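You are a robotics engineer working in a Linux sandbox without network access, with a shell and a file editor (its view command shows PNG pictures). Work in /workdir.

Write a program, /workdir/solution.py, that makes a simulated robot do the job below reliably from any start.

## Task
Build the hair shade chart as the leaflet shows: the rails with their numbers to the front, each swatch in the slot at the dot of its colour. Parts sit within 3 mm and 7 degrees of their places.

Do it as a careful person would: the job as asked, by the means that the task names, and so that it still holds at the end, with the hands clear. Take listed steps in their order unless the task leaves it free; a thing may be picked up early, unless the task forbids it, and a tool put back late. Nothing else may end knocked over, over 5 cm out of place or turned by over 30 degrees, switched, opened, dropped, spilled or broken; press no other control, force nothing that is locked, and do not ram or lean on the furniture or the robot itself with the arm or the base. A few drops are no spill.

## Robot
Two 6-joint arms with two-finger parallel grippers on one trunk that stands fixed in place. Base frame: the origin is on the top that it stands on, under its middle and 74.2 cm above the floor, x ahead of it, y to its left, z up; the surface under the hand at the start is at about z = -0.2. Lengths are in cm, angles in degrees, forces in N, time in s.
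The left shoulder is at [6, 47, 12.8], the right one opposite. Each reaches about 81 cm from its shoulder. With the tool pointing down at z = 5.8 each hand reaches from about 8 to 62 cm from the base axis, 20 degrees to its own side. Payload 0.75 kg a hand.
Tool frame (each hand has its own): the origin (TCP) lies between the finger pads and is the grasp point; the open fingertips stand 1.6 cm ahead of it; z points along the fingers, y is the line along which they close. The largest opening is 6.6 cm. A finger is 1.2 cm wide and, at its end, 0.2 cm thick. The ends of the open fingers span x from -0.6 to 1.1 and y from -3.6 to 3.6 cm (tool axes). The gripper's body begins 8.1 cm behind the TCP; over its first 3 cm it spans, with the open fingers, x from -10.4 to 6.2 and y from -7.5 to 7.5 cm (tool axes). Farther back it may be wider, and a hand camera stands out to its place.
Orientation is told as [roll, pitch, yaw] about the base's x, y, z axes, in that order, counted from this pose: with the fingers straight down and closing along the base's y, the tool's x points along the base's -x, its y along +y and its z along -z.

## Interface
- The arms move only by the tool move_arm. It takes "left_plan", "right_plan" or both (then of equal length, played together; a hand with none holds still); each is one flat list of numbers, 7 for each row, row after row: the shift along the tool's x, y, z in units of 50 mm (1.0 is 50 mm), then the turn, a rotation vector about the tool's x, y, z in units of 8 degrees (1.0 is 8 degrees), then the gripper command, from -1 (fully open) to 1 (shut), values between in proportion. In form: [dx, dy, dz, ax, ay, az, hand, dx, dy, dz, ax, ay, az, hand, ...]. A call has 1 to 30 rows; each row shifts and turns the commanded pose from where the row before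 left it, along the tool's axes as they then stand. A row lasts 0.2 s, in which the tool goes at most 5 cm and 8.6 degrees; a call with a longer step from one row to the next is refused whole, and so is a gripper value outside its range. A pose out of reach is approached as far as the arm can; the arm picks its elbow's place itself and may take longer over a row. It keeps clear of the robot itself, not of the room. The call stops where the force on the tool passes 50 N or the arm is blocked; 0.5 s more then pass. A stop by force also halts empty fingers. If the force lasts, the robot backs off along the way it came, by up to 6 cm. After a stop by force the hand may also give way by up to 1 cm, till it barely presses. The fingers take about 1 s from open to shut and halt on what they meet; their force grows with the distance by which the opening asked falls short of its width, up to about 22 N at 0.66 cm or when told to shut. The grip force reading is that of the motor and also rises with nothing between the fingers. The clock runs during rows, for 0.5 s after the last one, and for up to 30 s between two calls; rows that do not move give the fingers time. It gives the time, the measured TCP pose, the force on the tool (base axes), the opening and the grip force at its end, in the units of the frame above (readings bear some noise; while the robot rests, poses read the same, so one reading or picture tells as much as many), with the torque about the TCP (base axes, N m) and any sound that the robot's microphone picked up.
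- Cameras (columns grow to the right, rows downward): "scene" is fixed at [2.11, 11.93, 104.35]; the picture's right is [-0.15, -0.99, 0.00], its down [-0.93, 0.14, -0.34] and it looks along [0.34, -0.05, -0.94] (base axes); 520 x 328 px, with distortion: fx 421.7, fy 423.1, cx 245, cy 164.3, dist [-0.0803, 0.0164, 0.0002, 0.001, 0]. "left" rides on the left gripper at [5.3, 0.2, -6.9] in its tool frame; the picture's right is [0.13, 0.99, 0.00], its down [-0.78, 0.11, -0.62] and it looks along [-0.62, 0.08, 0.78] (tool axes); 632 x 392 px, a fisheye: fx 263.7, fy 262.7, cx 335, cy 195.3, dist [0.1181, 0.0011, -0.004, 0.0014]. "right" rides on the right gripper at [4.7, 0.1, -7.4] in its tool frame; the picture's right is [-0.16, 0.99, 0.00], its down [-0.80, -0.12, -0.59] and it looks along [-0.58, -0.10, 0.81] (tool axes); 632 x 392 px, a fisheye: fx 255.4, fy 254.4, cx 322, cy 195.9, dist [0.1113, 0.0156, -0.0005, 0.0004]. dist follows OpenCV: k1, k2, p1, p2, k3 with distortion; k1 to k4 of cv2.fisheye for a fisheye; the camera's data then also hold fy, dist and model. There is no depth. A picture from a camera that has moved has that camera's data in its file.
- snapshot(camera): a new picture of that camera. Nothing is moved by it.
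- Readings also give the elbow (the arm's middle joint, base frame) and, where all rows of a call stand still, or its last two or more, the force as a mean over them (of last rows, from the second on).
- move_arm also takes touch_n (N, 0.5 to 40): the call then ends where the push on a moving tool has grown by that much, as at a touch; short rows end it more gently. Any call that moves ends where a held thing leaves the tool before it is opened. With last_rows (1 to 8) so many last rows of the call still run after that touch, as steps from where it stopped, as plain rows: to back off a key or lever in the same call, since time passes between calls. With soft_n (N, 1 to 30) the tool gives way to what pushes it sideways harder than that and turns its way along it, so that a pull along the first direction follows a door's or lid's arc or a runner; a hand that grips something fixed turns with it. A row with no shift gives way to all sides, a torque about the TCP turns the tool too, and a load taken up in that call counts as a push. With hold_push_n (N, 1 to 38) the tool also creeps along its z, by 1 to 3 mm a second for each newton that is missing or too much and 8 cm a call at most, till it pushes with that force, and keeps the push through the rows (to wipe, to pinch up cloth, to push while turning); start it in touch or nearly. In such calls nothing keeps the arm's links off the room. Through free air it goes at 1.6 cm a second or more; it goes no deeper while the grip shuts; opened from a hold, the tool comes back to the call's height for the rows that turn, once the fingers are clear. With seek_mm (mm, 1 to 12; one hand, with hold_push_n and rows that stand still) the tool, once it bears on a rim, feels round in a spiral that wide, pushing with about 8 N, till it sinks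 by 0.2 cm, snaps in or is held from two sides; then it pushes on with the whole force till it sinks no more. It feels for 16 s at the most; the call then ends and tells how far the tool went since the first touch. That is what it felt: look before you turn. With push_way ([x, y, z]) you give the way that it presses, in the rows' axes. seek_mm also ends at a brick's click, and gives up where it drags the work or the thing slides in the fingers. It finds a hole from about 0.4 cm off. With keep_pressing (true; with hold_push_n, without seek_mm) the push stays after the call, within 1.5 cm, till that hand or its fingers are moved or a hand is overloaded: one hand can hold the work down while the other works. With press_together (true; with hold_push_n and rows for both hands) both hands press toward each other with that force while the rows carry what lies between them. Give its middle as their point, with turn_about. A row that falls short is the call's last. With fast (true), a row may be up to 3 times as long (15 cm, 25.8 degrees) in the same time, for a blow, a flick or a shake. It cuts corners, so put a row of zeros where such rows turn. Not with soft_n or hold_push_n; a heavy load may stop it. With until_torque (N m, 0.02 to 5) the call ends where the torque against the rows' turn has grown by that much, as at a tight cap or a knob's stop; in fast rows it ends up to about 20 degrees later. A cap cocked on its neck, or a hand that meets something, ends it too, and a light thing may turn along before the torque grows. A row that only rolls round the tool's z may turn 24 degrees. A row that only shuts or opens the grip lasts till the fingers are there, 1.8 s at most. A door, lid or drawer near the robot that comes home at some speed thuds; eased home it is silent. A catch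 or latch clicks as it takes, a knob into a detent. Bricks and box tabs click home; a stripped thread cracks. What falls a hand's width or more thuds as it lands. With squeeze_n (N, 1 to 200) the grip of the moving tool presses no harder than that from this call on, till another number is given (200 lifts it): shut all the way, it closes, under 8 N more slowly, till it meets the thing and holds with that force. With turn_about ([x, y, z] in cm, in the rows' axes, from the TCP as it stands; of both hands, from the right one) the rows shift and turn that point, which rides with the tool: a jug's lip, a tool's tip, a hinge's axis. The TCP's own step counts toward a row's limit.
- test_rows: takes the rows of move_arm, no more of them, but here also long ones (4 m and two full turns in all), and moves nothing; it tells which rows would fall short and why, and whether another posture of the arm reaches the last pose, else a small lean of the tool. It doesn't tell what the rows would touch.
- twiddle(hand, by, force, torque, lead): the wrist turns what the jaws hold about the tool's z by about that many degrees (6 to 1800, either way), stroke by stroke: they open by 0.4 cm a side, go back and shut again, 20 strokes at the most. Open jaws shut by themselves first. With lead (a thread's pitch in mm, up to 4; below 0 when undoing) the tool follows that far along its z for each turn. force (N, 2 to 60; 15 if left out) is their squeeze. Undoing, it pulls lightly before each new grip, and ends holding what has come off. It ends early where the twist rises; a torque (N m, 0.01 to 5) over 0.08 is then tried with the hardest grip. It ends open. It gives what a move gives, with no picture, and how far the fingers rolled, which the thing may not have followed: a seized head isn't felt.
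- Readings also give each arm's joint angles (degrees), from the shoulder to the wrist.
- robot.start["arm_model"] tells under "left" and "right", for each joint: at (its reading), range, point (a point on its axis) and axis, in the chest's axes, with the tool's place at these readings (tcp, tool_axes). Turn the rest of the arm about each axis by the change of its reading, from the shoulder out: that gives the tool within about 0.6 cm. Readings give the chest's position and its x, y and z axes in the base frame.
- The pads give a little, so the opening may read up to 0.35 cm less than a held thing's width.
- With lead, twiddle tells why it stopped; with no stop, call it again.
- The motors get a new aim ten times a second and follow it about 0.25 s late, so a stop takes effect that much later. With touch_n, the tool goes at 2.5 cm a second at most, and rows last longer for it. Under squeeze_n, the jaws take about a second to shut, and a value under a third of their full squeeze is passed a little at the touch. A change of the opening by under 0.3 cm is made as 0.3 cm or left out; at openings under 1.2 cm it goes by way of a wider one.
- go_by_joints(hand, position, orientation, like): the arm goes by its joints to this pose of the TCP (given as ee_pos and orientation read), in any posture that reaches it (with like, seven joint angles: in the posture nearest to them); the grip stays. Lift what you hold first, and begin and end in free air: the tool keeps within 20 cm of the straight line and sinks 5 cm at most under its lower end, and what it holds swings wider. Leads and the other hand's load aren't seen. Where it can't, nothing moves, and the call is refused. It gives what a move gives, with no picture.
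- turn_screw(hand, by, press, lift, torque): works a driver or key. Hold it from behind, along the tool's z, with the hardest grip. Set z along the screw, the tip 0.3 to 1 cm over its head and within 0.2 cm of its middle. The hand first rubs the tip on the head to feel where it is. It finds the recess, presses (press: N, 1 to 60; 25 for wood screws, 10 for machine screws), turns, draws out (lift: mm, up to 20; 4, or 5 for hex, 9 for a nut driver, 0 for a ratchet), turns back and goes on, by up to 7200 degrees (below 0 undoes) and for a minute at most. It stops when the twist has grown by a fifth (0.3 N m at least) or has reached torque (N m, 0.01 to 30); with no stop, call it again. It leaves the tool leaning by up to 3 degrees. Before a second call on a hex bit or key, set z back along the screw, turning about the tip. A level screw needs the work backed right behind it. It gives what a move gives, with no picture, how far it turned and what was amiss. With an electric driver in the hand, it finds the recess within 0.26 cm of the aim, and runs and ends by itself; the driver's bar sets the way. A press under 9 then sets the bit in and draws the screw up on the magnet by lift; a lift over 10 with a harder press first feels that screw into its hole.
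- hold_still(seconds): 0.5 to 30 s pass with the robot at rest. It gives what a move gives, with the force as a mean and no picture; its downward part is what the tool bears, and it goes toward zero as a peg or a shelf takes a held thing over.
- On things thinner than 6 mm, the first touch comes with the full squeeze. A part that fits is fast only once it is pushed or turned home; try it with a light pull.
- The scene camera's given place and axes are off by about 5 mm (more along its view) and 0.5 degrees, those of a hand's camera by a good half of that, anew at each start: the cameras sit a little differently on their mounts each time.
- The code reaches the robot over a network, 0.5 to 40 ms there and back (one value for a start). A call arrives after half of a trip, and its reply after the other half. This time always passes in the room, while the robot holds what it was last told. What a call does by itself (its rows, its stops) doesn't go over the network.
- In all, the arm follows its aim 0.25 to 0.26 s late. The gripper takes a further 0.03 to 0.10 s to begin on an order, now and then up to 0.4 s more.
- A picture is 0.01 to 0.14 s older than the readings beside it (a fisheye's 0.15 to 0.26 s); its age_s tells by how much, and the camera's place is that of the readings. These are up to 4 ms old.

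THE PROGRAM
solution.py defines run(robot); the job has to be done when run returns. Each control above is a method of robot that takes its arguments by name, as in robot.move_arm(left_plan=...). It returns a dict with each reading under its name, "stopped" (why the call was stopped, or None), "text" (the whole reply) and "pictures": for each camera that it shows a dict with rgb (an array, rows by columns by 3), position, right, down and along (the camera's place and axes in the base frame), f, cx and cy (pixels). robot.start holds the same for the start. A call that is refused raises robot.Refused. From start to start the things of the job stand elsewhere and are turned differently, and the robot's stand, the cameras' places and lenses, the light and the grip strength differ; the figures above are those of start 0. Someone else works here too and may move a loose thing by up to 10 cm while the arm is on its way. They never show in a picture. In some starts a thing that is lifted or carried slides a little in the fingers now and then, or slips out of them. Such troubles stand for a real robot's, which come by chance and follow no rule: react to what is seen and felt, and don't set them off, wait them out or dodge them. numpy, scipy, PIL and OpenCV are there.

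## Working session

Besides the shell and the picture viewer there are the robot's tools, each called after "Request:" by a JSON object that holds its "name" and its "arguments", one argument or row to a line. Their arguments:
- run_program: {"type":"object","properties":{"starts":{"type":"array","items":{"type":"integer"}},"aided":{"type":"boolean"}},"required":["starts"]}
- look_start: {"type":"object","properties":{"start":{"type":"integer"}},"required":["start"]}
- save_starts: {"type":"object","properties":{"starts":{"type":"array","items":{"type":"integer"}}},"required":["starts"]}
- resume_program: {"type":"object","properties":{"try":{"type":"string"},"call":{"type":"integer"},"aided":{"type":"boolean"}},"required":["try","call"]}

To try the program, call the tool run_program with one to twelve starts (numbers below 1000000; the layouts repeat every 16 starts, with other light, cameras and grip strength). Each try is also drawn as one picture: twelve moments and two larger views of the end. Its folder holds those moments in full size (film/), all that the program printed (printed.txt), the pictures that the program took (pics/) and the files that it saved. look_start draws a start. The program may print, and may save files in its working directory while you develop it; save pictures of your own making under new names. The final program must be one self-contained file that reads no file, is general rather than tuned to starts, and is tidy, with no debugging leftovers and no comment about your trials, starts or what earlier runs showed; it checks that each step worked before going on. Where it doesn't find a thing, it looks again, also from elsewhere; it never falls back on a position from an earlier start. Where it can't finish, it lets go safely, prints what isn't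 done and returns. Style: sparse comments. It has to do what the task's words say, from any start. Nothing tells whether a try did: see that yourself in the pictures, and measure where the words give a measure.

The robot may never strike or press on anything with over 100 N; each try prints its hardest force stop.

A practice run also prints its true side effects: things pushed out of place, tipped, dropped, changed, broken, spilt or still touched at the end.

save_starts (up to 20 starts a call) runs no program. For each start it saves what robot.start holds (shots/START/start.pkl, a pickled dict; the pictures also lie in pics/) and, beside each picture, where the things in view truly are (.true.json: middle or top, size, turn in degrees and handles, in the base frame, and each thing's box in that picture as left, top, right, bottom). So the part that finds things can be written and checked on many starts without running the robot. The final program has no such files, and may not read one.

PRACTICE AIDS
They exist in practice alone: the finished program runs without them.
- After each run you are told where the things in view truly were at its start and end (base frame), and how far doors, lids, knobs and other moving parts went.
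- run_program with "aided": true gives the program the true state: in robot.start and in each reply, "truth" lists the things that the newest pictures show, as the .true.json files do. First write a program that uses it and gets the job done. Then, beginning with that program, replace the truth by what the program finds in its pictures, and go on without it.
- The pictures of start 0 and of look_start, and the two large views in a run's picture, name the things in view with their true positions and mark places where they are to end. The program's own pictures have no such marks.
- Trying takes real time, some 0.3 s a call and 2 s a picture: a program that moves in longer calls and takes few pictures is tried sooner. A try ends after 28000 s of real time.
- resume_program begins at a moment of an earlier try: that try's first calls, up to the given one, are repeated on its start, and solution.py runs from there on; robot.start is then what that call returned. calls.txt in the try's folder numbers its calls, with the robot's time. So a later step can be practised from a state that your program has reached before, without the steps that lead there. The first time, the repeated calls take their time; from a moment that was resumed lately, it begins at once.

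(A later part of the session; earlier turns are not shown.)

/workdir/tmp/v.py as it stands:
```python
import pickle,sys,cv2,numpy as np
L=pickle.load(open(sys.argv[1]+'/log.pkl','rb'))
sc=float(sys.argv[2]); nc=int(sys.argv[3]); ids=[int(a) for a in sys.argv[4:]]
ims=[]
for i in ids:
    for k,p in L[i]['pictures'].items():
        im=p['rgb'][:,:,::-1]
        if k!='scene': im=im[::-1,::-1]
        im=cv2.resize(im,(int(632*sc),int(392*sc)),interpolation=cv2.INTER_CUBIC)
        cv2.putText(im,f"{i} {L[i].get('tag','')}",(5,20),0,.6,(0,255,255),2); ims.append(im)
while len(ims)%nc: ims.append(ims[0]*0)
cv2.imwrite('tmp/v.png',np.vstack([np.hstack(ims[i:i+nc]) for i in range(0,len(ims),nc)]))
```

View /workdir/tmp/v.png

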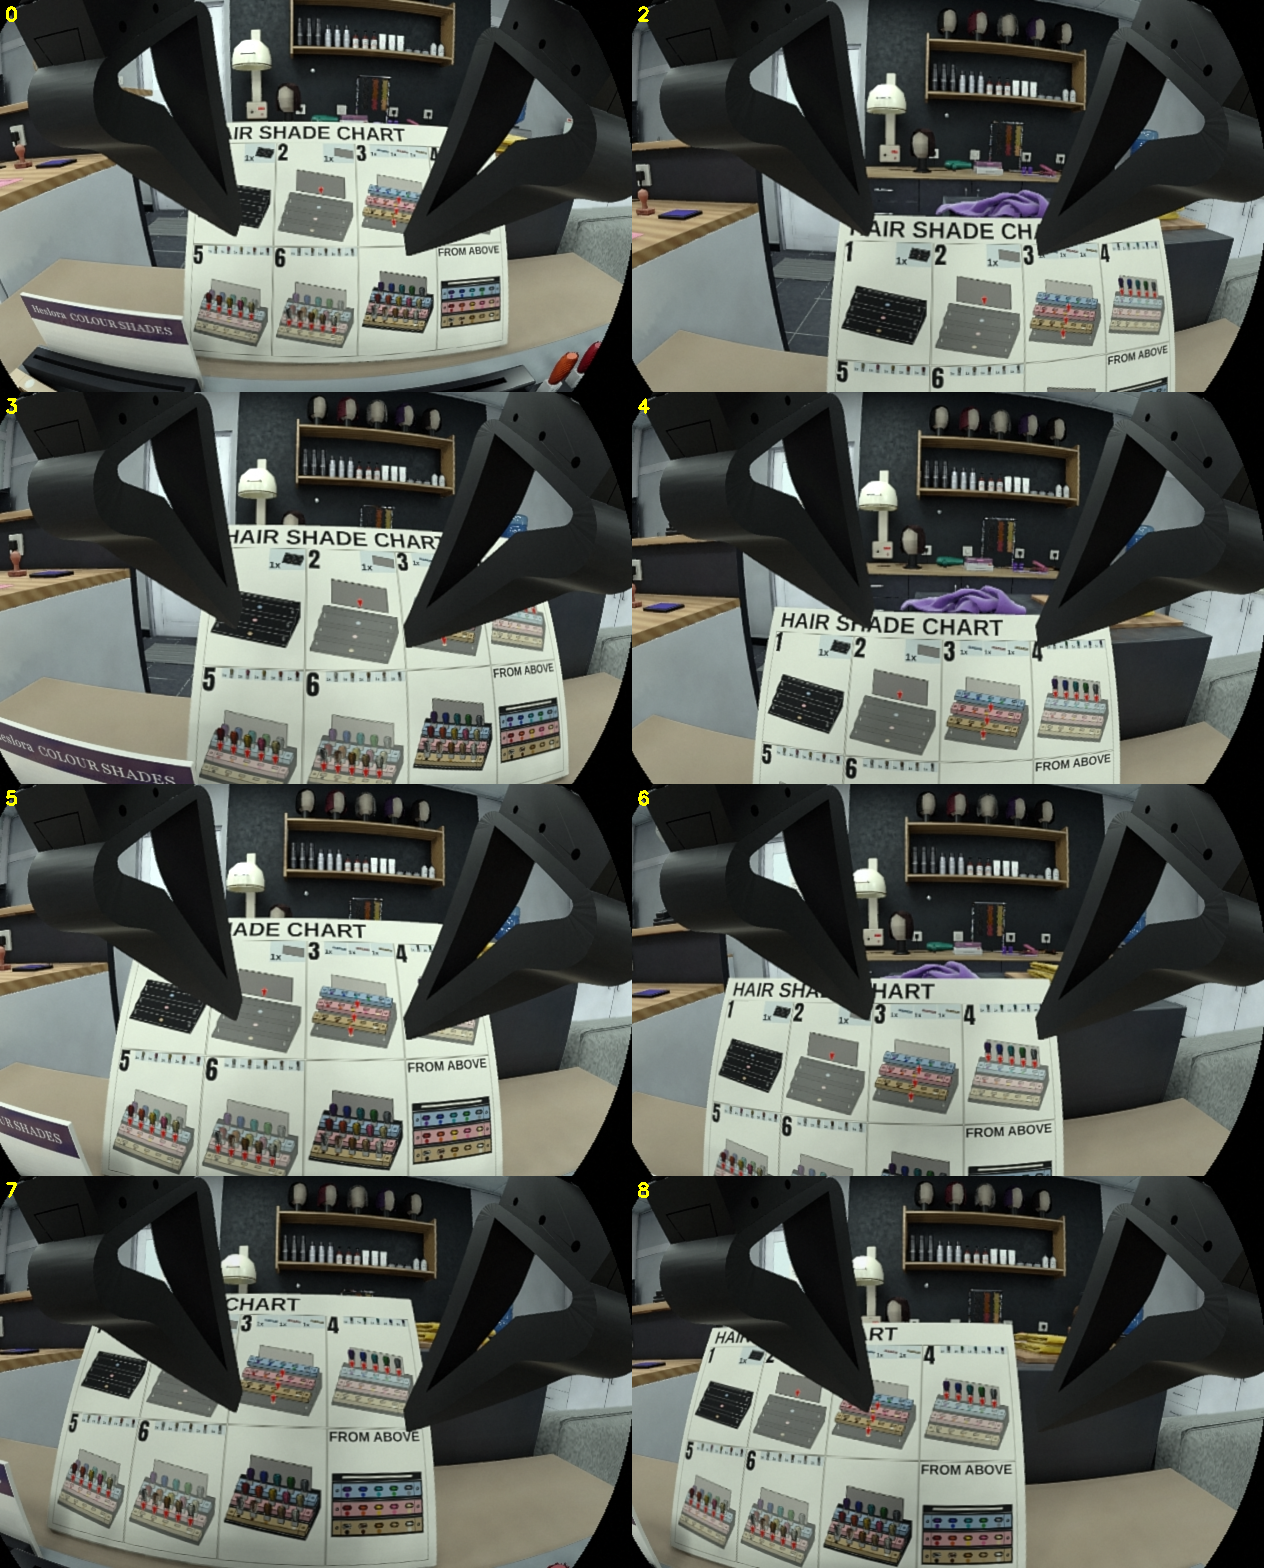

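```bash
cd /workdir && python3 tmp/v.py runs/003_start0 1.5 2 10 11 12 13 16 17
```

```text
(no output)
```

View /workdir/tmp/v.png

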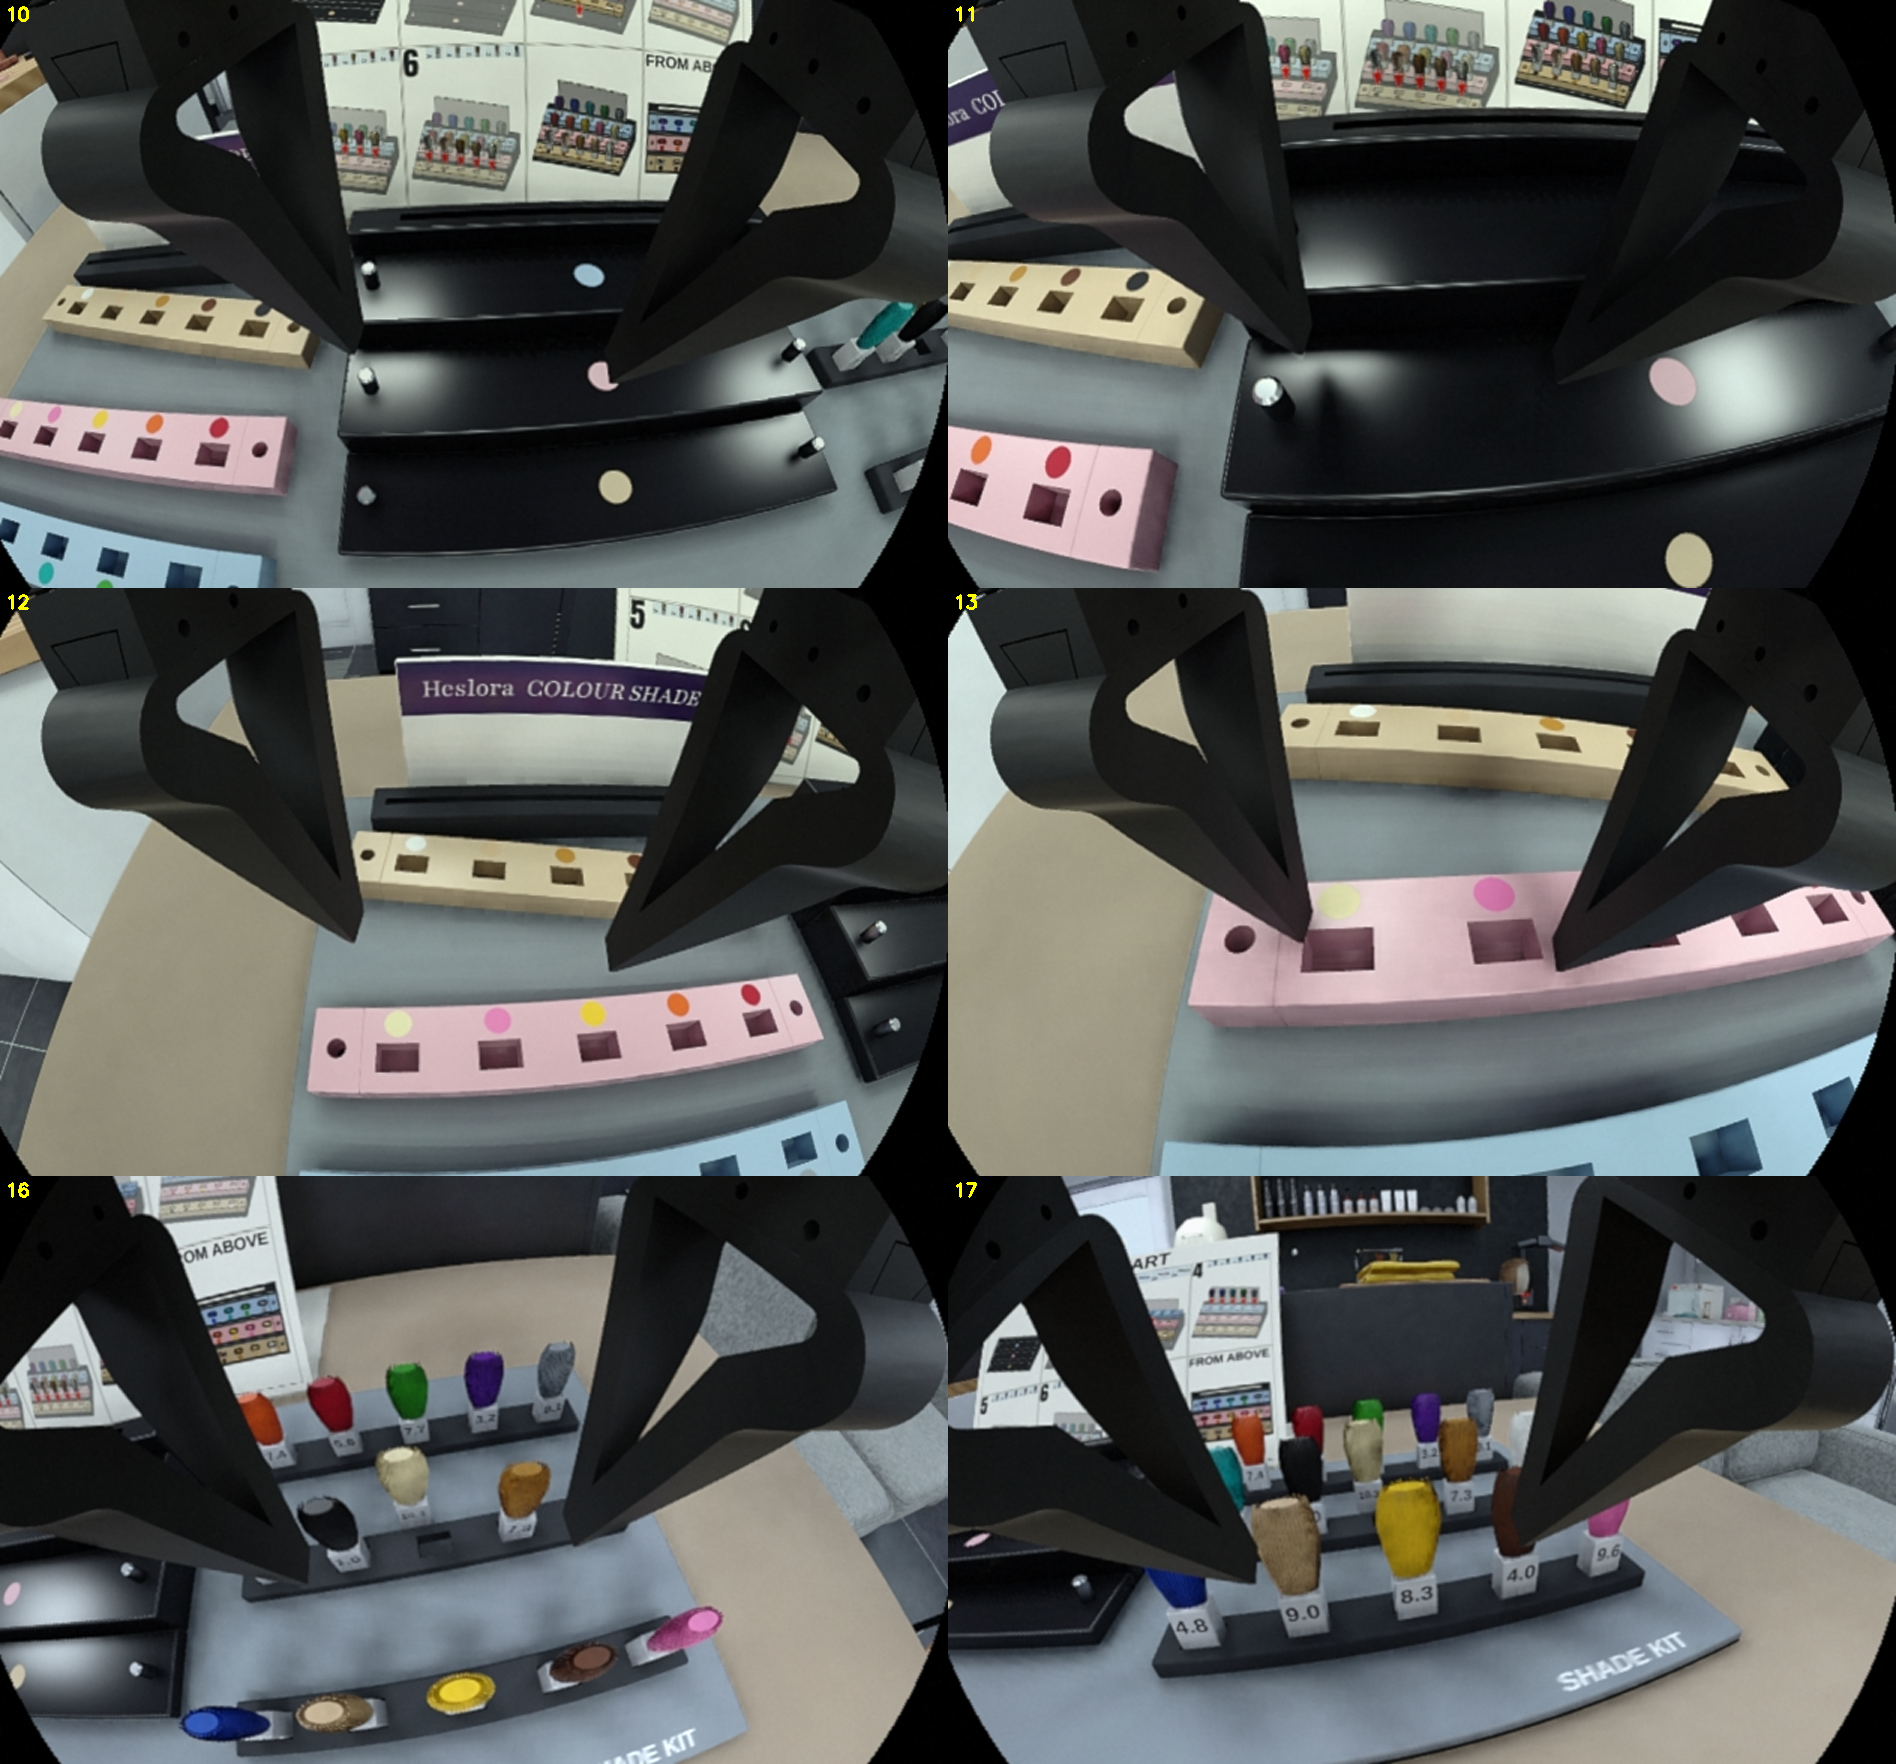

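View /workdir/runs/003_start0/film.png

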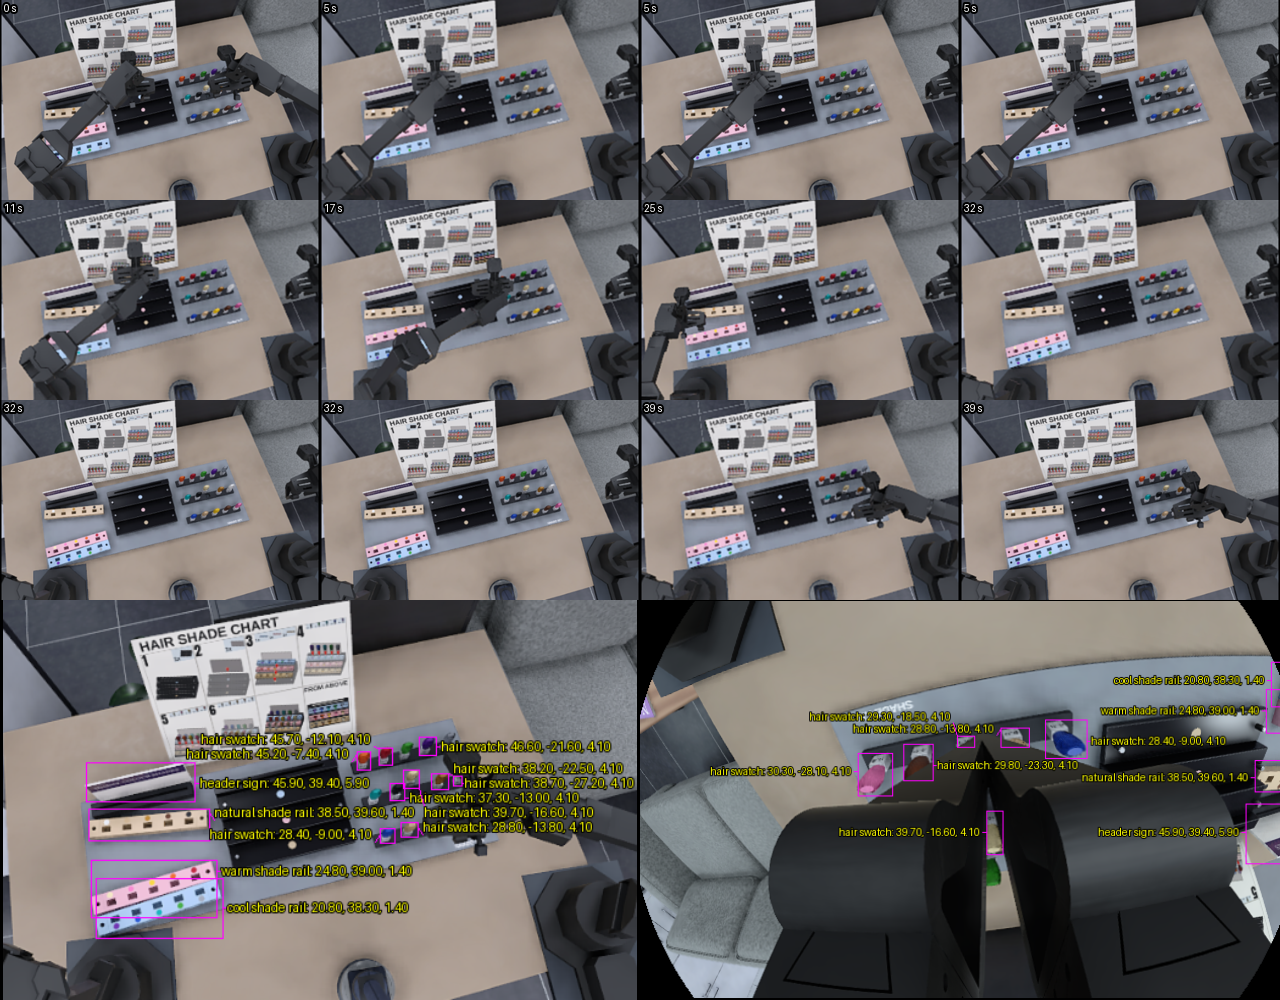

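```bash
cd /workdir && sed -n 18,24p runs/003_start0/calls.txt | cut -c1-400; cat > dev/base.py <<'E'
import pickle, time
import numpy as np, cv2
from scipy.spatial.transform import Rotation as Rot
R0=np.diag([-1.,1.,-1.])
def ori(r=0,p=0,y=0): return Rot.from_euler('xyz',[r,p,y],degrees=True).as_matrix()@R0
def rpy(R): return Rot.from_matrix(R@R0).as_euler('xyz',degrees=True)
LOG=[]; MOVES=[]; LAST={}
class Arm:
    def __init__(s,robot,name):
        s.robot=robot; s.name=name; s.g=-1.; s.take(robot.start); s.cp=s.p.copy(); s.cR=s.R.copy()
    def take(s,r):
        s.last=r; n=s.name; LAST.update({k:v for k,v in r.items() if k not in('pictures','truth')})
        s.p=np.array(r[n+'_ee_pos']); s.R=ori(*r[n+'_orientation']); s.f=np.array(r[n+'_wrist_force']); s.gap=r[n+'_finger_gap']
    def rows(s,p,R,g,step=3.,rstep=6.,hold=0):
        rv=Rot.from_matrix(s.cR.T@R).as_rotvec(); d=p-s.cp
        n=int(max(1,np.ceil(np.linalg.norm(d)/step),np.ceil(np.degrees(np.linalg.norm(rv))/rstep)))
        out=[];Rc=s.cR
        for i in range(n):
            out.append([*(Rc.T@d/n/5),*(np.degrees(rv)/n/8),g]); Rc=Rc@Rot.from_rotvec(rv/n).as_matrix()
        return out+[[0]*6+[g]]*hold
    def go(s,p=None,R=None,g=None,step=3.,rstep=7.,hold=0,tag='',quiet=False,**kw):
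        p=s.cp if p is None else np.array(p,float); R=s.cR if R is None else R; g=s.g if g is None else g
        w=p-20*R[:,2]-np.array([6,47 if s.name=='left' else -47,12.8])
        if np.linalg.norm(w)>58.5: print('SKIP out of reach',p,np.linalg.norm(w)); return
        rows=s.rows(p,R,g,step,rstep,hold)
        t=time.time()
        for i in range(0,len(rows),30):
            r=s.robot.move_arm(**{s.name+'_plan':[float(v) for q in rows[i:i+30] for v in q]},**kw)
            if r['stopped']: break
        s.cp=p.copy(); s.cR=R; s.g=g; s.take(r)
        MOVES.append(dict(arm=s.name,cp=s.cp,cR=s.cR,g=g,tag=tag,r=dict(LAST)))
        if not quiet: print(tag,s.name,'t',r['time_s'],'cmd',np.round(p,2),np.round(rpy(R),1),'err',np.round(s.p-p,2),np.round(np.degrees(Rot.from_matrix(s.R@R.T).as_rotvec()),1),'F',s.f,'gap',s.gap,r[s.name+'_grasp_force'],r['stopped'],'%.1fs'%(time.time()-t))
        if r['stopped']: s.cp=s.p.copy(); s.cR=s.R.copy()
        elif np.linalg.norm(s.p-p)>2: print(r['text']); save(); raise SystemExit
        return r
def snap(robot,cam,tag=''):
    time.sleep(.35)
    r=robot.snapshot(camera=cam)
    d=dict(r); d['pictures']={k:dict(v) for k,v in r['pictures'].items()}; d['tag']=tag; d['read']=dict(LAST); d['move']=len(MOVES)-1
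    LOG.append(d)
    return r
def save(): pickle.dump(LOG,open('log.pkl','wb')); pickle.dump(MOVES,open('moves.pkl','wb'))
def truth(r,name):
    T=r['truth']
    return [t for t in T if name in t['name']]
E
cat > dev/e2.py <<'E'
def run(robot):
    L=Arm(robot,'left'); R=Arm(robot,'right')
    c=truth(robot.start,'cool')[0]; s=c['size'][0]/25.2; a=c['yaw']+90
    Rz=Rot.from_euler('z',a,degrees=True).as_matrix()
    O=np.array([*c['centre'][:2],c['foot_top_z'][0]])+Rz@np.array([10,-29.5,0])*s
    W=lambda x,y,z: O+Rz@np.array([x*s,y*s,z])
    R.go([25,-40,28],ori())
    def look(A,x,y,z,yaw,p=0,r=0):
        if A.go(W(x,y,z),ori(r,p,yaw+a)): snap(robot,A.name,f'{x},{y},{z},{yaw}')
    for v in [(0,0,22,0),(-4,0,14,0),(4,0,14,0),(8,5,12,0),(2,10,14,-45),(0,3,20,-90),(0,0,13,-90),(6,6,13,-90),(-5,6,10,-90),(0,14,22,0),(0,0,18,45),(0,0,18,90),(-2,24,20,90),(-6,28,12,90),(-6,29,7,90),(-6,29,20,45),(-2,29,22,0),(-6,29,14,0),(-8,29,7,0),(-18,29,7,0,-25),(-6,29,14,-45),(-6,29,7,-90),(-2,29,20,-90),(11,29,20,-90),(11,29,15,-90),(0,14,22,-90)]:
        look(L,*v)
    L.go(W(0,3,13),ori(0,0,a-90)); snap(robot,'left','fine')
    for ax in range(3):
        for d in [.2]*4+[-.2]*8+[.2]*4:
            L.go(L.cp+d*np.eye(3)[ax],tag='fine'); snap(robot,'left','fine')
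    L.go(W(0,3,25)); L.go([25,45,28],ori())
    for v in [(0,-26,24,0),(4,-26,18,0),(0,-14,24,0),(0,0,22,0),(2,0,14,0),(0,0,16,45),(0,0,16,90),(4,6,13,90),(0,-8,13,90),(0,-8,20,90),(0,-28,20,90),(-5,-28,14,90),(-5,-38,11,90),(3,-28,12,90),(0,-28,20,0),(0,-28,14,-90),(0,-8,16,-90),(0,0,16,-90),(0,-20,20,0),(-12,-26,14,0,-30),(-11,-26,5,0,-45),(-11,-26,14,0,-45)]:
        look(R,*v)
    R.go([22,-15,20],ori())
    for g in (-.5,-.2,0,.2,.4,.6,.8,1):
        R.go(g=g); snap(robot,'right',f'g{g}')
    save()
E
cat dev/base.py dev/e2.py > solution.py; python3 -c "
import pickle
L=pickle.load(open('runs/003_start0/log.pkl','rb')); print(L[16]['truth'][:2], len(L[16]['truth']))"
```

```text
18 14.5 s snapshot
19 15.9 s move_arm
20 16.0 s snapshot
21 17.4 s move_arm
22 17.5 s snapshot
23 19.6 s move_arm
24 19.6 s snapshot
[{'name': 'header sign', 'centre': [45.9, 39.4, 5.9], 'size': [19.9, 0.5, 10.7], 'yaw': 96.0, 'tilt': 0, 'foot_top_z': [0.5, 11.3]}, {'name': 'natural shade rail', 'centre': [38.5, 39.6, 1.4], 'size': [25.2, 3.8, 1.8], 'yaw': 88.0, 'tilt': 0, 'foot_top_z': [0.5, 2.3]}] 16
```

Request:
{"name": "run_program", "arguments": {
  "starts": [0,4,14],
  "aided": true
}}

```text
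start 0: the program ran to its end; ended at 41 s after 40 calls; force stops 0; side effects: none; picture: runs/004_start0/film.png
truly, at the start (base frame, cm): header sign middle [45.9, 39.4, 5.9], turned 96.0 degrees; natural shade rail middle [38.5, 39.6, 1.4], turned 88.0 degrees; hair swatch middle [37.3, -13.0, 4.1], turned 96.0 degrees; hair swatch middle [29.8, -23.3, 4.1], turned -84.0 degrees; hair swatch middle [38.2, -22.5, 4.1], turned 90.0 degrees; hair swatch middle [28.8, -13.8, 4.1], turned -84.0 degrees; hair swatch middle [38.7, -27.2, 4.1], turned -84.0 degrees; warm shade rail middle [29.1, 39.0, 1.4], turned 96.0 degrees; hair swatch middle [45.7, -12.1, 4.1], turned 96.0 degrees; hair swatch middle [45.2, -7.4, 4.1], turned 96.0 degrees; hair swatch middle [29.3, -18.5, 4.1], turned -84.0 degrees; hair swatch middle [30.3, -28.0, 4.1], turned -84.0 degrees; hair swatch middle [39.7, -16.6, 4.1], turned 94.0 degrees; cool shade rail middle [22.2, 38.4, 1.4], turned -84.0 degrees; hair swatch middle [46.6, -21.6, 4.1], turned 96.0 degrees; hair swatch middle [28.4, -9.0, 4.1], turned -84.0 degrees
truly, at the end (base frame, cm): header sign middle [45.9, 39.4, 5.9], turned 96.0 degrees; natural shade rail middle [38.5, 39.6, 1.4], turned 88.0 degrees; hair swatch middle [37.3, -13.0, 4.1], turned 96.0 degrees; hair swatch middle [29.8, -23.3, 4.1], turned -84.0 degrees; hair swatch middle [38.2, -22.5, 4.1], turned 90.0 degrees; hair swatch middle [28.8, -13.8, 4.1], turned -84.0 degrees; hair swatch middle [38.7, -27.2, 4.1], turned -84.0 degrees; warm shade rail middle [32.1, 39.6, 1.4], turned 97.0 degrees; hair swatch middle [45.7, -12.1, 4.1], turned 96.0 degrees; hair swatch middle [45.2, -7.4, 4.1], turned 96.0 degrees; hair swatch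 middle [29.3, -18.5, 4.1], turned -84.0 degrees; hair swatch middle [30.3, -28.0, 4.1], turned -84.0 degrees; hair swatch middle [39.7, -16.6, 4.1], turned 94.0 degrees; cool shade rail middle [22.2, 38.4, 1.4], turned -84.0 degrees; hair swatch middle [46.6, -21.6, 4.1], turned 96.0 degrees; hair swatch middle [28.4, -9.0, 4.1], turned -84.0 degrees
p 6.59 0.2 None 0.9s
 left t 17.2 cmd [29.63 15.55 10.5 ] [  0.   0. -84.] err [ 0.13 -0.06 -0.16] [ 0.3  0.3 -0.2] F [ 2.1 -2.7  0.3] gap 6.59 0.1 None 1.0s
 left t 20.9 cmd [33.77 24.03 22.5 ] [0. 0. 6.] err [-0.26 -0.06 -0.72] [ 0.6  0.8 -1. ] F [-0.8 -1.4 -1.8] gap 6.59 0.1 None 2.4s
 left t 23.2 cmd [35.23 10.11 18.5 ] [ 0.  0. 51.] err [-0.05  0.27  0.01] [ 0.1  0.2 -0.4] F [-2.7  4.2 -1.2] gap 6.59 0.2 None 1.4s
 left t 25.5 cmd [35.23 10.11 18.5 ] [ 0.  0. 96.] err [0.02 0.18 0.04] [ 0.1  0.2 -0.4] F [-1.9  3.  -2.3] gap 6.59 0.0 None 1.6s
 left t 28.3 cmd [30.73 33.77 20.5 ] [ 0.  0. 96.] err [ 0.14 -0.31  0.05] [-0.6 -0.1  0.1] F [ 2.3 -1.3  0.5] gap 6.59 0.2 None 1.8s
 left t 30.0 cmd [26.33 37.33 12.5 ] [ 0.  0. 96.] err [ 0.11 -0.29  0.21] [-0.6 -0.1 -0. ] F [ 1.6 -1.5  0.4] gap 6.59 0.0 None 1.0s
 left t 31.3 cmd [26.23 38.32  7.5 ] [ 0.  0. 96.] err [ 0.15 -0.33  0.5 ] [-0.8 -0.6 -0.1] F [ 0.1 -0.5  0.6] gap 6.59 0.0 None 0.9s
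 left t 33.7 cmd [26.23 38.32 20.5 ] [ 0.  0. 51.] err [-0.18  0.06 -0.57] [-0.3  0.9 -0. ] F [-0.5 -0.2 -0.3] gap 6.59 0.1 None 1.4s
 left t 36.0 cmd [30.21 38.74 22.5 ] [0. 0. 6.] err [-0.39 -0.02 -0.25] [-0.6 -0.1  0. ] F [-2.4  0.4 -1.4] gap 6.59 0.1 None 1.5s
 left t 37.5 cmd [26.23 38.32 14.5 ] [0. 0. 6.] err [0.1  0.15 0.11] [-0.6 -0.3 -0. ] F [ 3.3 -0.4 -0.7] gap 6.59 0.1 None 0.8s
 left t 39.1 cmd [24.24 38.11  7.5 ] [0. 0. 6.] err [ 0.26 -0.07  0.47] [-0.8 -0.9 -0. ] F [0.8 0.1 2.2] gap 6.59 0.1 None 1.0s
 left t 40.6 cmd [14.3  37.07  7.5 ] [  0. -25.   6.] err [4.24 0.16 0.16] [-1.8  9.6 -0.1] F [ 2.  -0.7  1. ] gap 6.59 0.0 None 0.9s
time_s: 40.6
left_ee_pos: [18.54, 37.23, 7.66]
left_orientation: [-0.8, -15.3, 6.2]
left_wrist_force: [2.0, -0.7, 1.0]
left_ft_torque: [-0.04, 0.01, 0.0]
left_finger_gap: 6.59
left_grasp_force: 0.0
left_joint angles: [54.1, -40.1, 0.0, 155.1, -15.2, 57.6, 67.5]
left_elbow: [-2.69, 59.0, 39.62]
left hand out of reach, approached as far as the arm can: row 3 (row 3: the arm would meet the robot's body; short by 1.6 cm and 4.0 degrees)
right_ee_pos: [24.97, -39.94, 27.93]
right_orientation: [0.5, 0.0, -0.3]
right_wrist_force: [1.7, 1.3, 1.1]
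right_ft_torque: [-0.01, -0.03, -0.05]
right_finger_gap: 6.59
right_grasp_force: 0.2
right_joint angles: [19.9, -28.8, 0.0, 107.4, 0.5, 101.3, 20.3]
right_elbow: [-2.69, -50.11, 42.0]
left joints allow a turn about the tool's z of: [80.0, 0.0]
chest position: [0.01, 0.01, 12.81]
chest axes: [[1.0, 0.0, 0.0], [0.0, 1.0, 0.0], [0.0, 0.0, 1.0]]

start 4: the program ran to its end; ended at 155 s after 197 calls; force stops 0; side effects: none; picture: runs/004_start4/film.png
truly, at the start (base frame, cm): header sign middle [37.0, 28.7, 5.4], turned 99.0 degrees; natural shade rail middle [31.5, 24.8, 1.2], turned -84.0 degrees; hair swatch middle [45.8, -34.7, 3.6], turned 99.0 degrees; hair swatch middle [29.5, -32.8, 3.6], turned -81.0 degrees; hair swatch middle [43.7, -21.5, 3.6], turned 99.0 degrees; hair swatch middle [28.1, -24.0, 3.6], turned -81.0 degrees; hair swatch middle [44.4, -25.9, 3.6], turned 101.0 degrees; warm shade rail middle [25.5, 25.3, 1.2], turned -81.0 degrees; hair swatch middle [35.3, -33.3, 3.6], turned 111.0 degrees; hair swatch middle [38.0, -35.9, 3.6], turned -81.0 degrees; hair swatch middle [28.8, -28.4, 3.6], turned -81.0 degrees; hair swatch middle [30.2, -37.2, 3.6], turned -81.0 degrees; hair swatch middle [35.2, -18.3, 3.6], turned 101.0 degrees; cool shade rail middle [19.0, 24.2, 1.2], turned -81.0 degrees; hair swatch middle [42.2, -30.7, 3.6], turned -75.0 degrees; hair swatch middle [27.4, -19.6, 3.6], turned -81.0 degrees
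truly, at the end (base frame, cm): header sign middle [37.0, 28.7, 5.4], turned 99.0 degrees; natural shade rail middle [31.5, 24.8, 1.2], turned -84.0 degrees; hair swatch middle [45.8, -34.7, 3.6], turned 99.0 degrees; hair swatch middle [29.5, -32.8, 3.6], turned -81.0 degrees; hair swatch middle [43.7, -21.5, 3.6], turned 99.0 degrees; hair swatch middle [28.1, -24.0, 3.6], turned -81.0 degrees; hair swatch middle [44.4, -25.9, 3.6], turned 101.0 degrees; warm shade rail middle [25.5, 25.3, 1.2], turned -81.0 degrees; hair swatch middle [35.3, -33.3, 3.6], turned 111.0 degrees; hair swatch middle [38.0, -35.9, 3.6], turned -81.0 degrees; hair swatch middle [28.8, -28.4, 3.6], turned -81.0 degrees; hair swatch middle [30.2, -37.2, 3.6], turned -81.0 degrees; hair swatch middle [35.2, -18.3, 3.6], turned 101.0 degrees; cool shade rail middle [19.0, 24.2, 1.2], turned -81.0 degrees; hair swatch middle [42.2, -30.7, 3.6], turned -75.0 degrees; hair swatch middle [27.4, -19.6, 3.6], turned -81.0 degrees
-37.24  11.3 ] [ 0.  0. 99.] err [-0.05  0.28 -0.13] [ 0.2  0.4 -0.1] F [ 1.4  0.5 -0.3] gap 6.6 0.1 None 0.9s
 right t 123.0 cmd [ 39.36 -26.86  12.3 ] [ 0.  0. 99.] err [-0.17 -0.17 -0.01] [0.2 0.3 0. ] F [-1.6 -2.2 -0.4] gap 6.6 0.0 None 1.1s
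 right t 126.4 cmd [ 36.6 -27.3  20.3] [0. 0. 9.] err [-0.04 -0.06 -0.78] [-0.4  1.4  0.4] F [ 0.8 -0.7 -1.8] gap 6.6 0.1 None 2.3s
 right t 129.9 cmd [ 36.6 -27.3  14.3] [  0.   0. -81.] err [0.2  0.13 0.47] [ 0.5 -0.2  0.4] F [1.2 0.4 1.1] gap 6.6 0.0 None 2.3s
 right t 132.2 cmd [33.68 -8.88 16.3 ] [  0.   0. -81.] err [-0.09 -0.29 -0.04] [-0.1  0.3  0.4] F [-2.2 -2.6 -1.2] gap 6.6 0.0 None 1.4s
 right t 133.7 cmd [32.51 -1.51 16.3 ] [  0.   0. -81.] err [-0.04 -0.14  0.  ] [-0.3  0.2  0.4] F [-3.  -5.5 -1.7] gap 6.6 0.0 None 0.9s
 right t 137.1 cmd [ 35.43 -19.93  20.3 ] [0. 0. 9.] err [ 0.19  0.38 -0.31] [-0.3  0.5 -0.4] F [2.7 1.4 0.5] gap 6.6 0.0 None 2.2s
 right t 139.1 cmd [ 25.25 -27.21  14.3 ] [ -0. -30.   9.] err [ 0.22 -0.02  0.13] [ 0.1  0.2 -0.2] F [1.6 1.2 0.2] gap 6.6 0.0 None 1.2s
 right t 140.9 cmd [ 26.18 -27.06   5.3 ] [ -0. -45.   9.] err [0.36 0.01 0.3 ] [ 0.4 -0.4 -0.3] F [0.2 0.5 1. ] gap 6.6 0.1 None 1.1s
 right t 142.4 cmd [ 26.18 -27.06  14.3 ] [ -0. -45.   9.] err [ 0.14 -0.36 -0.24] [-0.3 -0.1 -0.4] F [ 0.2  0.3 -1.2] gap 6.6 0.1 None 0.8s
 right t 144.6 cmd [ 22. -15.  20.] [0. 0. 0.] err [-0.2  -0.14  0.12] [-0.1 -0.8  0.3] F [-0.8 -1.3 -0.7] gap 6.6 0.0 None 1.4s
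 right t 145.6 cmd [ 22. -15.  20.] [0. 0. 0.] err [-0.26 -0.01  0.17] [-0.1 -0.2  0.4] F [-1.1 -2.5 -1.5] gap 5.02 0.1 None 0.6s
 right t 146.8 cmd [ 22. -15.  20.] [0. 0. 0.] err [-0.27 -0.04  0.19] [-0.2 -0.1  0.4] F [-1.5 -2.1 -1.1] gap 3.99 0.1 None 0.7s
 right t 147.9 cmd [ 22. -15.  20.] [0. 0. 0.] err [-0.24  0.02  0.19] [ 0.  -0.2  0.4] F [-0.2 -0.1 -0.5] gap 3.3 0.1 None 0.5s
 right t 149.0 cmd [ 22. -15.  20.] [0. 0. 0.] err [-0.26 -0.02  0.2 ] [-0.2 -0.1  0.4] F [-1.1 -2.4 -1.3] gap 2.61 0.1 None 0.5s
 right t 150.7 cmd [ 22. -15.  20.] [0. 0. 0.] err [-0.26 -0.01  0.17] [-0.2 -0.1  0.5] F [-1.4 -2.6 -0.6] gap 2.01 0.0 None 0.9s
 right t 151.9 cmd [ 22. -15.  20.] [0. 0. 0.] err [-0.24  0.03  0.17] [-0.1 -0.2  0.5] F [-0.4  0.  -0.1] gap 1.29 0.1 None 0.6s
 right t 153.2 cmd [ 22. -15.  20.] [0. 0. 0.] err [-0.26 -0.02  0.17] [-0.2 -0.1  0.5] F [-0.5 -1.8 -0.7] gap 0.59 0.1 None 0.6s
 right t 154.5 cmd [ 22. -15.  20.] [0. 0. 0.] err [-0.26 -0.05  0.19] [-0.4 -0.1  0.5] F [-1.3 -2.6 -0.7] gap 0.0 25.6 None 0.6s

start 14: the program ran to its end; ended at 148 s after 187 calls; force stops 0; side effects: none; picture: runs/004_start14/film.png
truly, at the start (base frame, cm): header sign middle [51.9, 29.8, 5.5], turned 83.0 degrees; natural shade rail middle [45.4, 30.2, 1.2], turned -90.0 degrees; hair swatch middle [42.1, -24.5, 3.7], turned 83.0 degrees; hair swatch middle [25.4, -27.2, 3.7], turned -97.0 degrees; hair swatch middle [40.5, -15.4, 3.7], turned 90.0 degrees; hair swatch middle [26.5, -18.0, 3.7], turned -97.0 degrees; hair swatch middle [38.8, -33.3, 3.7], turned 96.0 degrees; warm shade rail middle [37.7, 30.6, 1.2], turned -97.0 degrees; hair swatch middle [34.0, -23.6, 3.7], turned -100.0 degrees; hair swatch middle [34.5, -19.0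, 3.7], turned 80.0 degrees; hair swatch middle [25.9, -22.6, 3.7], turned -97.0 degrees; hair swatch middle [24.9, -31.7, 3.7], turned -97.0 degrees; hair swatch middle [35.1, -14.4, 3.7], turned 83.0 degrees; cool shade rail middle [31.0, 32.3, 1.2], turned -97.0 degrees; hair swatch middle [30.9, -32.6, 3.7], turned -98.0 degrees; hair swatch middle [27.0, -13.5, 3.7], turned -97.0 degrees
truly, at the end (base frame, cm): header sign middle [51.9, 29.8, 5.5], turned 83.0 degrees; natural shade rail middle [45.4, 30.2, 1.2], turned -90.0 degrees; hair swatch middle [42.1, -24.5, 3.7], turned 83.0 degrees; hair swatch middle [25.4, -27.2, 3.7], turned -97.0 degrees; hair swatch middle [40.5, -15.4, 3.7], turned 90.0 degrees; hair swatch middle [26.5, -18.1, 3.7], turned -96.0 degrees; hair swatch middle [38.8, -33.3, 3.7], turned 96.0 degrees; warm shade rail middle [37.7, 30.6, 1.2], turned -97.0 degrees; hair swatch middle [34.0, -23.6, 3.7], turned -100.0 degrees; hair swatch middle [34.5, -19.0, 3.7], turned 80.0 degrees; hair swatch middle [25.9, -22.6, 3.7], turned -96.0 degrees; hair swatch middle [24.9, -31.7, 3.7], turned -97.0 degrees; hair swatch middle [35.1, -14.4, 3.7], turned 83.0 degrees; cool shade rail middle [31.0, 32.3, 1.2], turned -97.0 degrees; hair swatch middle [30.9, -32.7, 3.7], turned -98.0 degrees; hair swatch middle [27.0, -13.5, 3.7], turned -97.0 degrees
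  1.5 0.5] gap 6.6 0.1 None 0.8s
 right t 115.2 cmd [ 27.87 -32.62  11.3 ] [ 0.  0. 83.] err [0.24 0.23 0.15] [ 0.1 -0.2 -0. ] F [1.8 1.  0.7] gap 6.6 0.1 None 1.0s
 right t 117.1 cmd [ 36.66 -24.03  12.3 ] [ 0.  0. 83.] err [-0.2  -0.41 -0.09] [0. 0. 0.] F [-2.  -2.2 -1. ] gap 6.6 0.0 None 1.1s
 right t 120.6 cmd [ 33.8  -23.68  20.3 ] [ 0.  0. -7.] err [-0.02 -0.24 -0.69] [-0.6  0.8  0.1] F [ 1.2  0.2 -1.1] gap 6.6 0.0 None 2.1s
 right t 124.1 cmd [ 33.8  -23.68  14.3 ] [  0.   0. -97.] err [0.2  0.04 0.55] [ 0.4 -0.7 -0.1] F [ 0.7 -0.3  1. ] gap 6.6 0.1 None 2.1s
 right t 126.4 cmd [36.14 -4.61 16.3 ] [  0.   0. -97.] err [-0.07 -0.31 -0.03] [-0.5 -0.   0. ] F [-2.2 -4.8 -2.7] gap 6.6 0.0 None 1.4s
SKIP out of reach [37.07911287  3.01146513 16.3       ] 63.39801180933182
 right t 129.9 cmd [ 34.74 -16.05  20.3 ] [ 0.  0. -7.] err [ 0.08  0.45 -0.27] [-0.5  0.2 -0.3] F [2.  3.  0.9] gap 6.6 0.0 None 2.2s
 right t 131.9 cmd [ 22.6  -20.37  14.3 ] [  0. -30.  -7.] err [ 0.05  0.21 -0.06] [ 0.  -0.3 -0.3] F [0.  2.5 0.9] gap 6.6 0.0 None 1.2s
 right t 133.6 cmd [ 23.55 -20.48   5.3 ] [  0. -45.  -7.] err [0.35 0.69 1.31] [ 1.8 -1.2 -0.1] F [-0.7  1.5  9. ] gap 6.6 0.1 None 1.4s
 right t 135.1 cmd [ 23.55 -20.48  14.3 ] [  0. -45.  -7.] err [-0.   -0.35 -0.41] [-0.7 -0.5 -0.3] F [ 0.2  0.  -1.6] gap 6.6 0.0 None 2.1s
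 right t 137.4 cmd [ 22. -15.  20.] [0. 0. 0.] err [-0.24 -0.13  0.01] [-0.2 -0.6  0.2] F [-1.2 -2.5 -1.2] gap 6.6 0.1 None 1.9s
 right t 138.3 cmd [ 22. -15.  20.] [0. 0. 0.] err [-0.32 -0.12  0.05] [-0.3 -0.3  0.2] F [-2.  -2.7 -1.2] gap 5.01 0.0 None 0.8s
 right t 139.6 cmd [ 22. -15.  20.] [0. 0. 0.] err [-0.31 -0.1   0.02] [-0.4 -0.2  0.2] F [-2.  -2.4 -1.3] gap 4.0 0.1 None 0.7s
 right t 140.9 cmd [ 22. -15.  20.] [0. 0. 0.] err [-0.25 -0.11  0.02] [-0.5 -0.4  0.3] F [-1.7 -1.9 -1.3] gap 3.3 0.1 None 0.6s
 right t 142.2 cmd [ 22. -15.  20.] [0. 0. 0.] err [-0.33 -0.06  0.03] [-0.4 -0.2  0.3] F [-1.2 -1.5 -0.4] gap 2.6 0.1 None 0.7s
 right t 143.5 cmd [ 22. -15.  20.] [0. 0. 0.] err [-0.26 -0.1   0.01] [-0.5 -0.4  0.3] F [-1.6 -0.9 -1.4] gap 2.0 0.1 None 0.7s
 right t 144.8 cmd [ 22. -15.  20.] [0. 0. 0.] err [-0.31 -0.06  0.01] [-0.3 -0.1  0.4] F [-0.2 -1.2 -0.4] gap 1.3 0.0 None 0.7s
 right t 146.0 cmd [ 22. -15.  20.] [0. 0. 0.] err [-0.25 -0.09  0.01] [-0.4 -0.3  0.2] F [-0.7 -1.7 -2.3] gap 0.6 0.1 None 0.7s
 right t 147.3 cmd [ 22. -15.  20.] [0. 0. 0.] err [-0.26 -0.12  0.05] [-0.6 -0.2  0.2] F [-1.  -3.2 -1.7] gap 0.0 15.8 None 0.6s
```

```bash
cd /workdir; ls runs; cut -c1-150 runs/004_start0/printed.txt | head -90
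```

```text
002_start1
003_start0
004_start0
004_start14
004_start4
 right t 2.1 cmd [ 25. -40.  28.] [0. 0. 0.] err [ 0.07  0.14 -0.07] [ 0.5 -0.1 -0.4] F [1.7 0.2 1.4] gap 6.59 0.0 None 1.7s
 left t 3.1 cmd [35.23 10.11 22.5 ] [0. 0. 6.] err [-0.03  0.32 -0.05] [ 0.1  0.1 -0.2] F [-2.7  4.4 -1.7] gap 6.59 0.0 None 0.9s
 left t 4.6 cmd [31.25  9.69 14.5 ] [0. 0. 6.] err [ 0.17 -0.06 -0.65] [ 0.7  0.5 -0.1] F [ 3.5 -2.8  0.8] gap 6.59 0.2 None 0.9s
 left t 6.1 cmd [39.21 10.53 14.5 ] [0. 0. 6.] err [-0.3   0.1  -0.13] [0.3 0.2 0.2] F [-3.4  3.4 -1.2] gap 6.59 0.0 None 0.9s
 left t 7.7 cmd [42.66 15.92 12.5 ] [0. 0. 6.] err [ 0.13 -0.25 -0.75] [0.5 0.9 0.2] F [ 3.4 -3.  -0.1] gap 6.59 0.1 None 0.9s
 left t 10.0 cmd [36.17 20.26 14.5 ] [  0.   0. -39.] err [ 0.26  0.04 -0.36] [0.2 0.2 0.8] F [ 3.1 -2.3  0.7] gap 6.59 0.0 None 1.4s
 left t 12.4 cmd [34.92 13.09 20.5 ] [  0.   0. -84.] err [-0.08  0.17  0.06] [0.3 0.1 0.5] F [-2.3  3.6 -1.7] gap 6.59 0.0 None 1.5s
 left t 14.0 cmd [35.23 10.11 13.5 ] [  0.   0. -84.] err [ 0.22 -0.15  0.75] [-0.5 -0.5  0. ] F [-0.8 -1.1  2.2] gap 6.59 0.0 None 0.9s
 left t 15.5 cmd [40.57 16.7  13.5 ] [  0.   0. -84.] err [ 0.14 -0.08 -0.4 ] [0.4 0.7 0.3] F [ 3.6 -2.8  0.6] gap 6.59 0.2 None 0.9s
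 left t 17.2 cmd [29.63 15.55 10.5 ] [  0.   0. -84.] err [ 0.13 -0.06 -0.16] [ 0.3  0.3 -0.2] F [ 2.1 -2.7  0.3] gap 6.59 0.1 None 1.0s
 left t 20.9 cmd [33.77 24.03 22.5 ] [0. 0. 6.] err [-0.26 -0.06 -0.72] [ 0.6  0.8 -1. ] F [-0.8 -1.4 -1.8] gap 6.59 0.1 None 2.4s
 left t 23.2 cmd [35.23 10.11 18.5 ] [ 0.  0. 51.] err [-0.05  0.27  0.01] [ 0.1  0.2 -0.4] F [-2.7  4.2 -1.2] gap 6.59 0.2 None 1.4s
 left t 25.5 cmd [35.23 10.11 18.5 ] [ 0.  0. 96.] err [0.02 0.18 0.04] [ 0.1  0.2 -0.4] F [-1.9  3.  -2.3] gap 6.59 0.0 None 1.6s
 left t 28.3 cmd [30.73 33.77 20.5 ] [ 0.  0. 96.] err [ 0.14 -0.31  0.05] [-0.6 -0.1  0.1] F [ 2.3 -1.3  0.5] gap 6.59 0.2 None 1.8s
 left t 30.0 cmd [26.33 37.33 12.5 ] [ 0.  0. 96.] err [ 0.11 -0.29  0.21] [-0.6 -0.1 -0. ] F [ 1.6 -1.5  0.4] gap 6.59 0.0 None 1.0s
 left t 31.3 cmd [26.23 38.32  7.5 ] [ 0.  0. 96.] err [ 0.15 -0.33  0.5 ] [-0.8 -0.6 -0.1] F [ 0.1 -0.5  0.6] gap 6.59 0.0 None 0.9s
 left t 33.7 cmd [26.23 38.32 20.5 ] [ 0.  0. 51.] err [-0.18  0.06 -0.57] [-0.3  0.9 -0. ] F [-0.5 -0.2 -0.3] gap 6.59 0.1 None 1.4s
 left t 36.0 cmd [30.21 38.74 22.5 ] [0. 0. 6.] err [-0.39 -0.02 -0.25] [-0.6 -0.1  0. ] F [-2.4  0.4 -1.4] gap 6.59 0.1 None 1.5s
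 left t 37.5 cmd [26.23 38.32 14.5 ] [0. 0. 6.] err [0.1  0.15 0.11] [-0.6 -0.3 -0. ] F [ 3.3 -0.4 -0.7] gap 6.59 0.1 None 0.8s
 left t 39.1 cmd [24.24 38.11  7.5 ] [0. 0. 6.] err [ 0.26 -0.07  0.47] [-0.8 -0.9 -0. ] F [0.8 0.1 2.2] gap 6.59 0.1 None 1.0s
 left t 40.6 cmd [14.3  37.07  7.5 ] [  0. -25.   6.] err [4.24 0.16 0.16] [-1.8  9.6 -0.1] F [ 2.  -0.7  1. ] gap 6.59 0.0 None 0.9s
time_s: 40.6
left_ee_pos: [18.54, 37.23, 7.66]
left_orientation: [-0.8, -15.3, 6.2]
left_wrist_force: [2.0, -0.7, 1.0]
left_ft_torque: [-0.04, 0.01, 0.0]
left_finger_gap: 6.59
left_grasp_force: 0.0
left_joint angles: [54.1, -40.1, 0.0, 155.1, -15.2, 57.6, 67.5]
left_elbow: [-2.69, 59.0, 39.62]
left hand out of reach, approached as far as the arm can: row 3 (row 3: the arm would meet the robot's body; short by 1.6 cm and 4.0 degrees)
right_ee_pos: [24.97, -39.94, 27.93]
right_orientation: [0.5, 0.0, -0.3]
right_wrist_force: [1.7, 1.3, 1.1]
right_ft_torque: [-0.01, -0.03, -0.05]
right_finger_gap: 6.59
right_grasp_force: 0.2
right_joint angles: [19.9, -28.8, 0.0, 107.4, 0.5, 101.3, 20.3]
right_elbow: [-2.69, -50.11, 42.0]
left joints allow a turn about the tool's z of: [80.0, 0.0]
chest position: [0.01, 0.01, 12.81]
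chest axes: [[1.0, 0.0, 0.0], [0.0, 1.0, 0.0], [0.0, 0.0, 1.0]]
```

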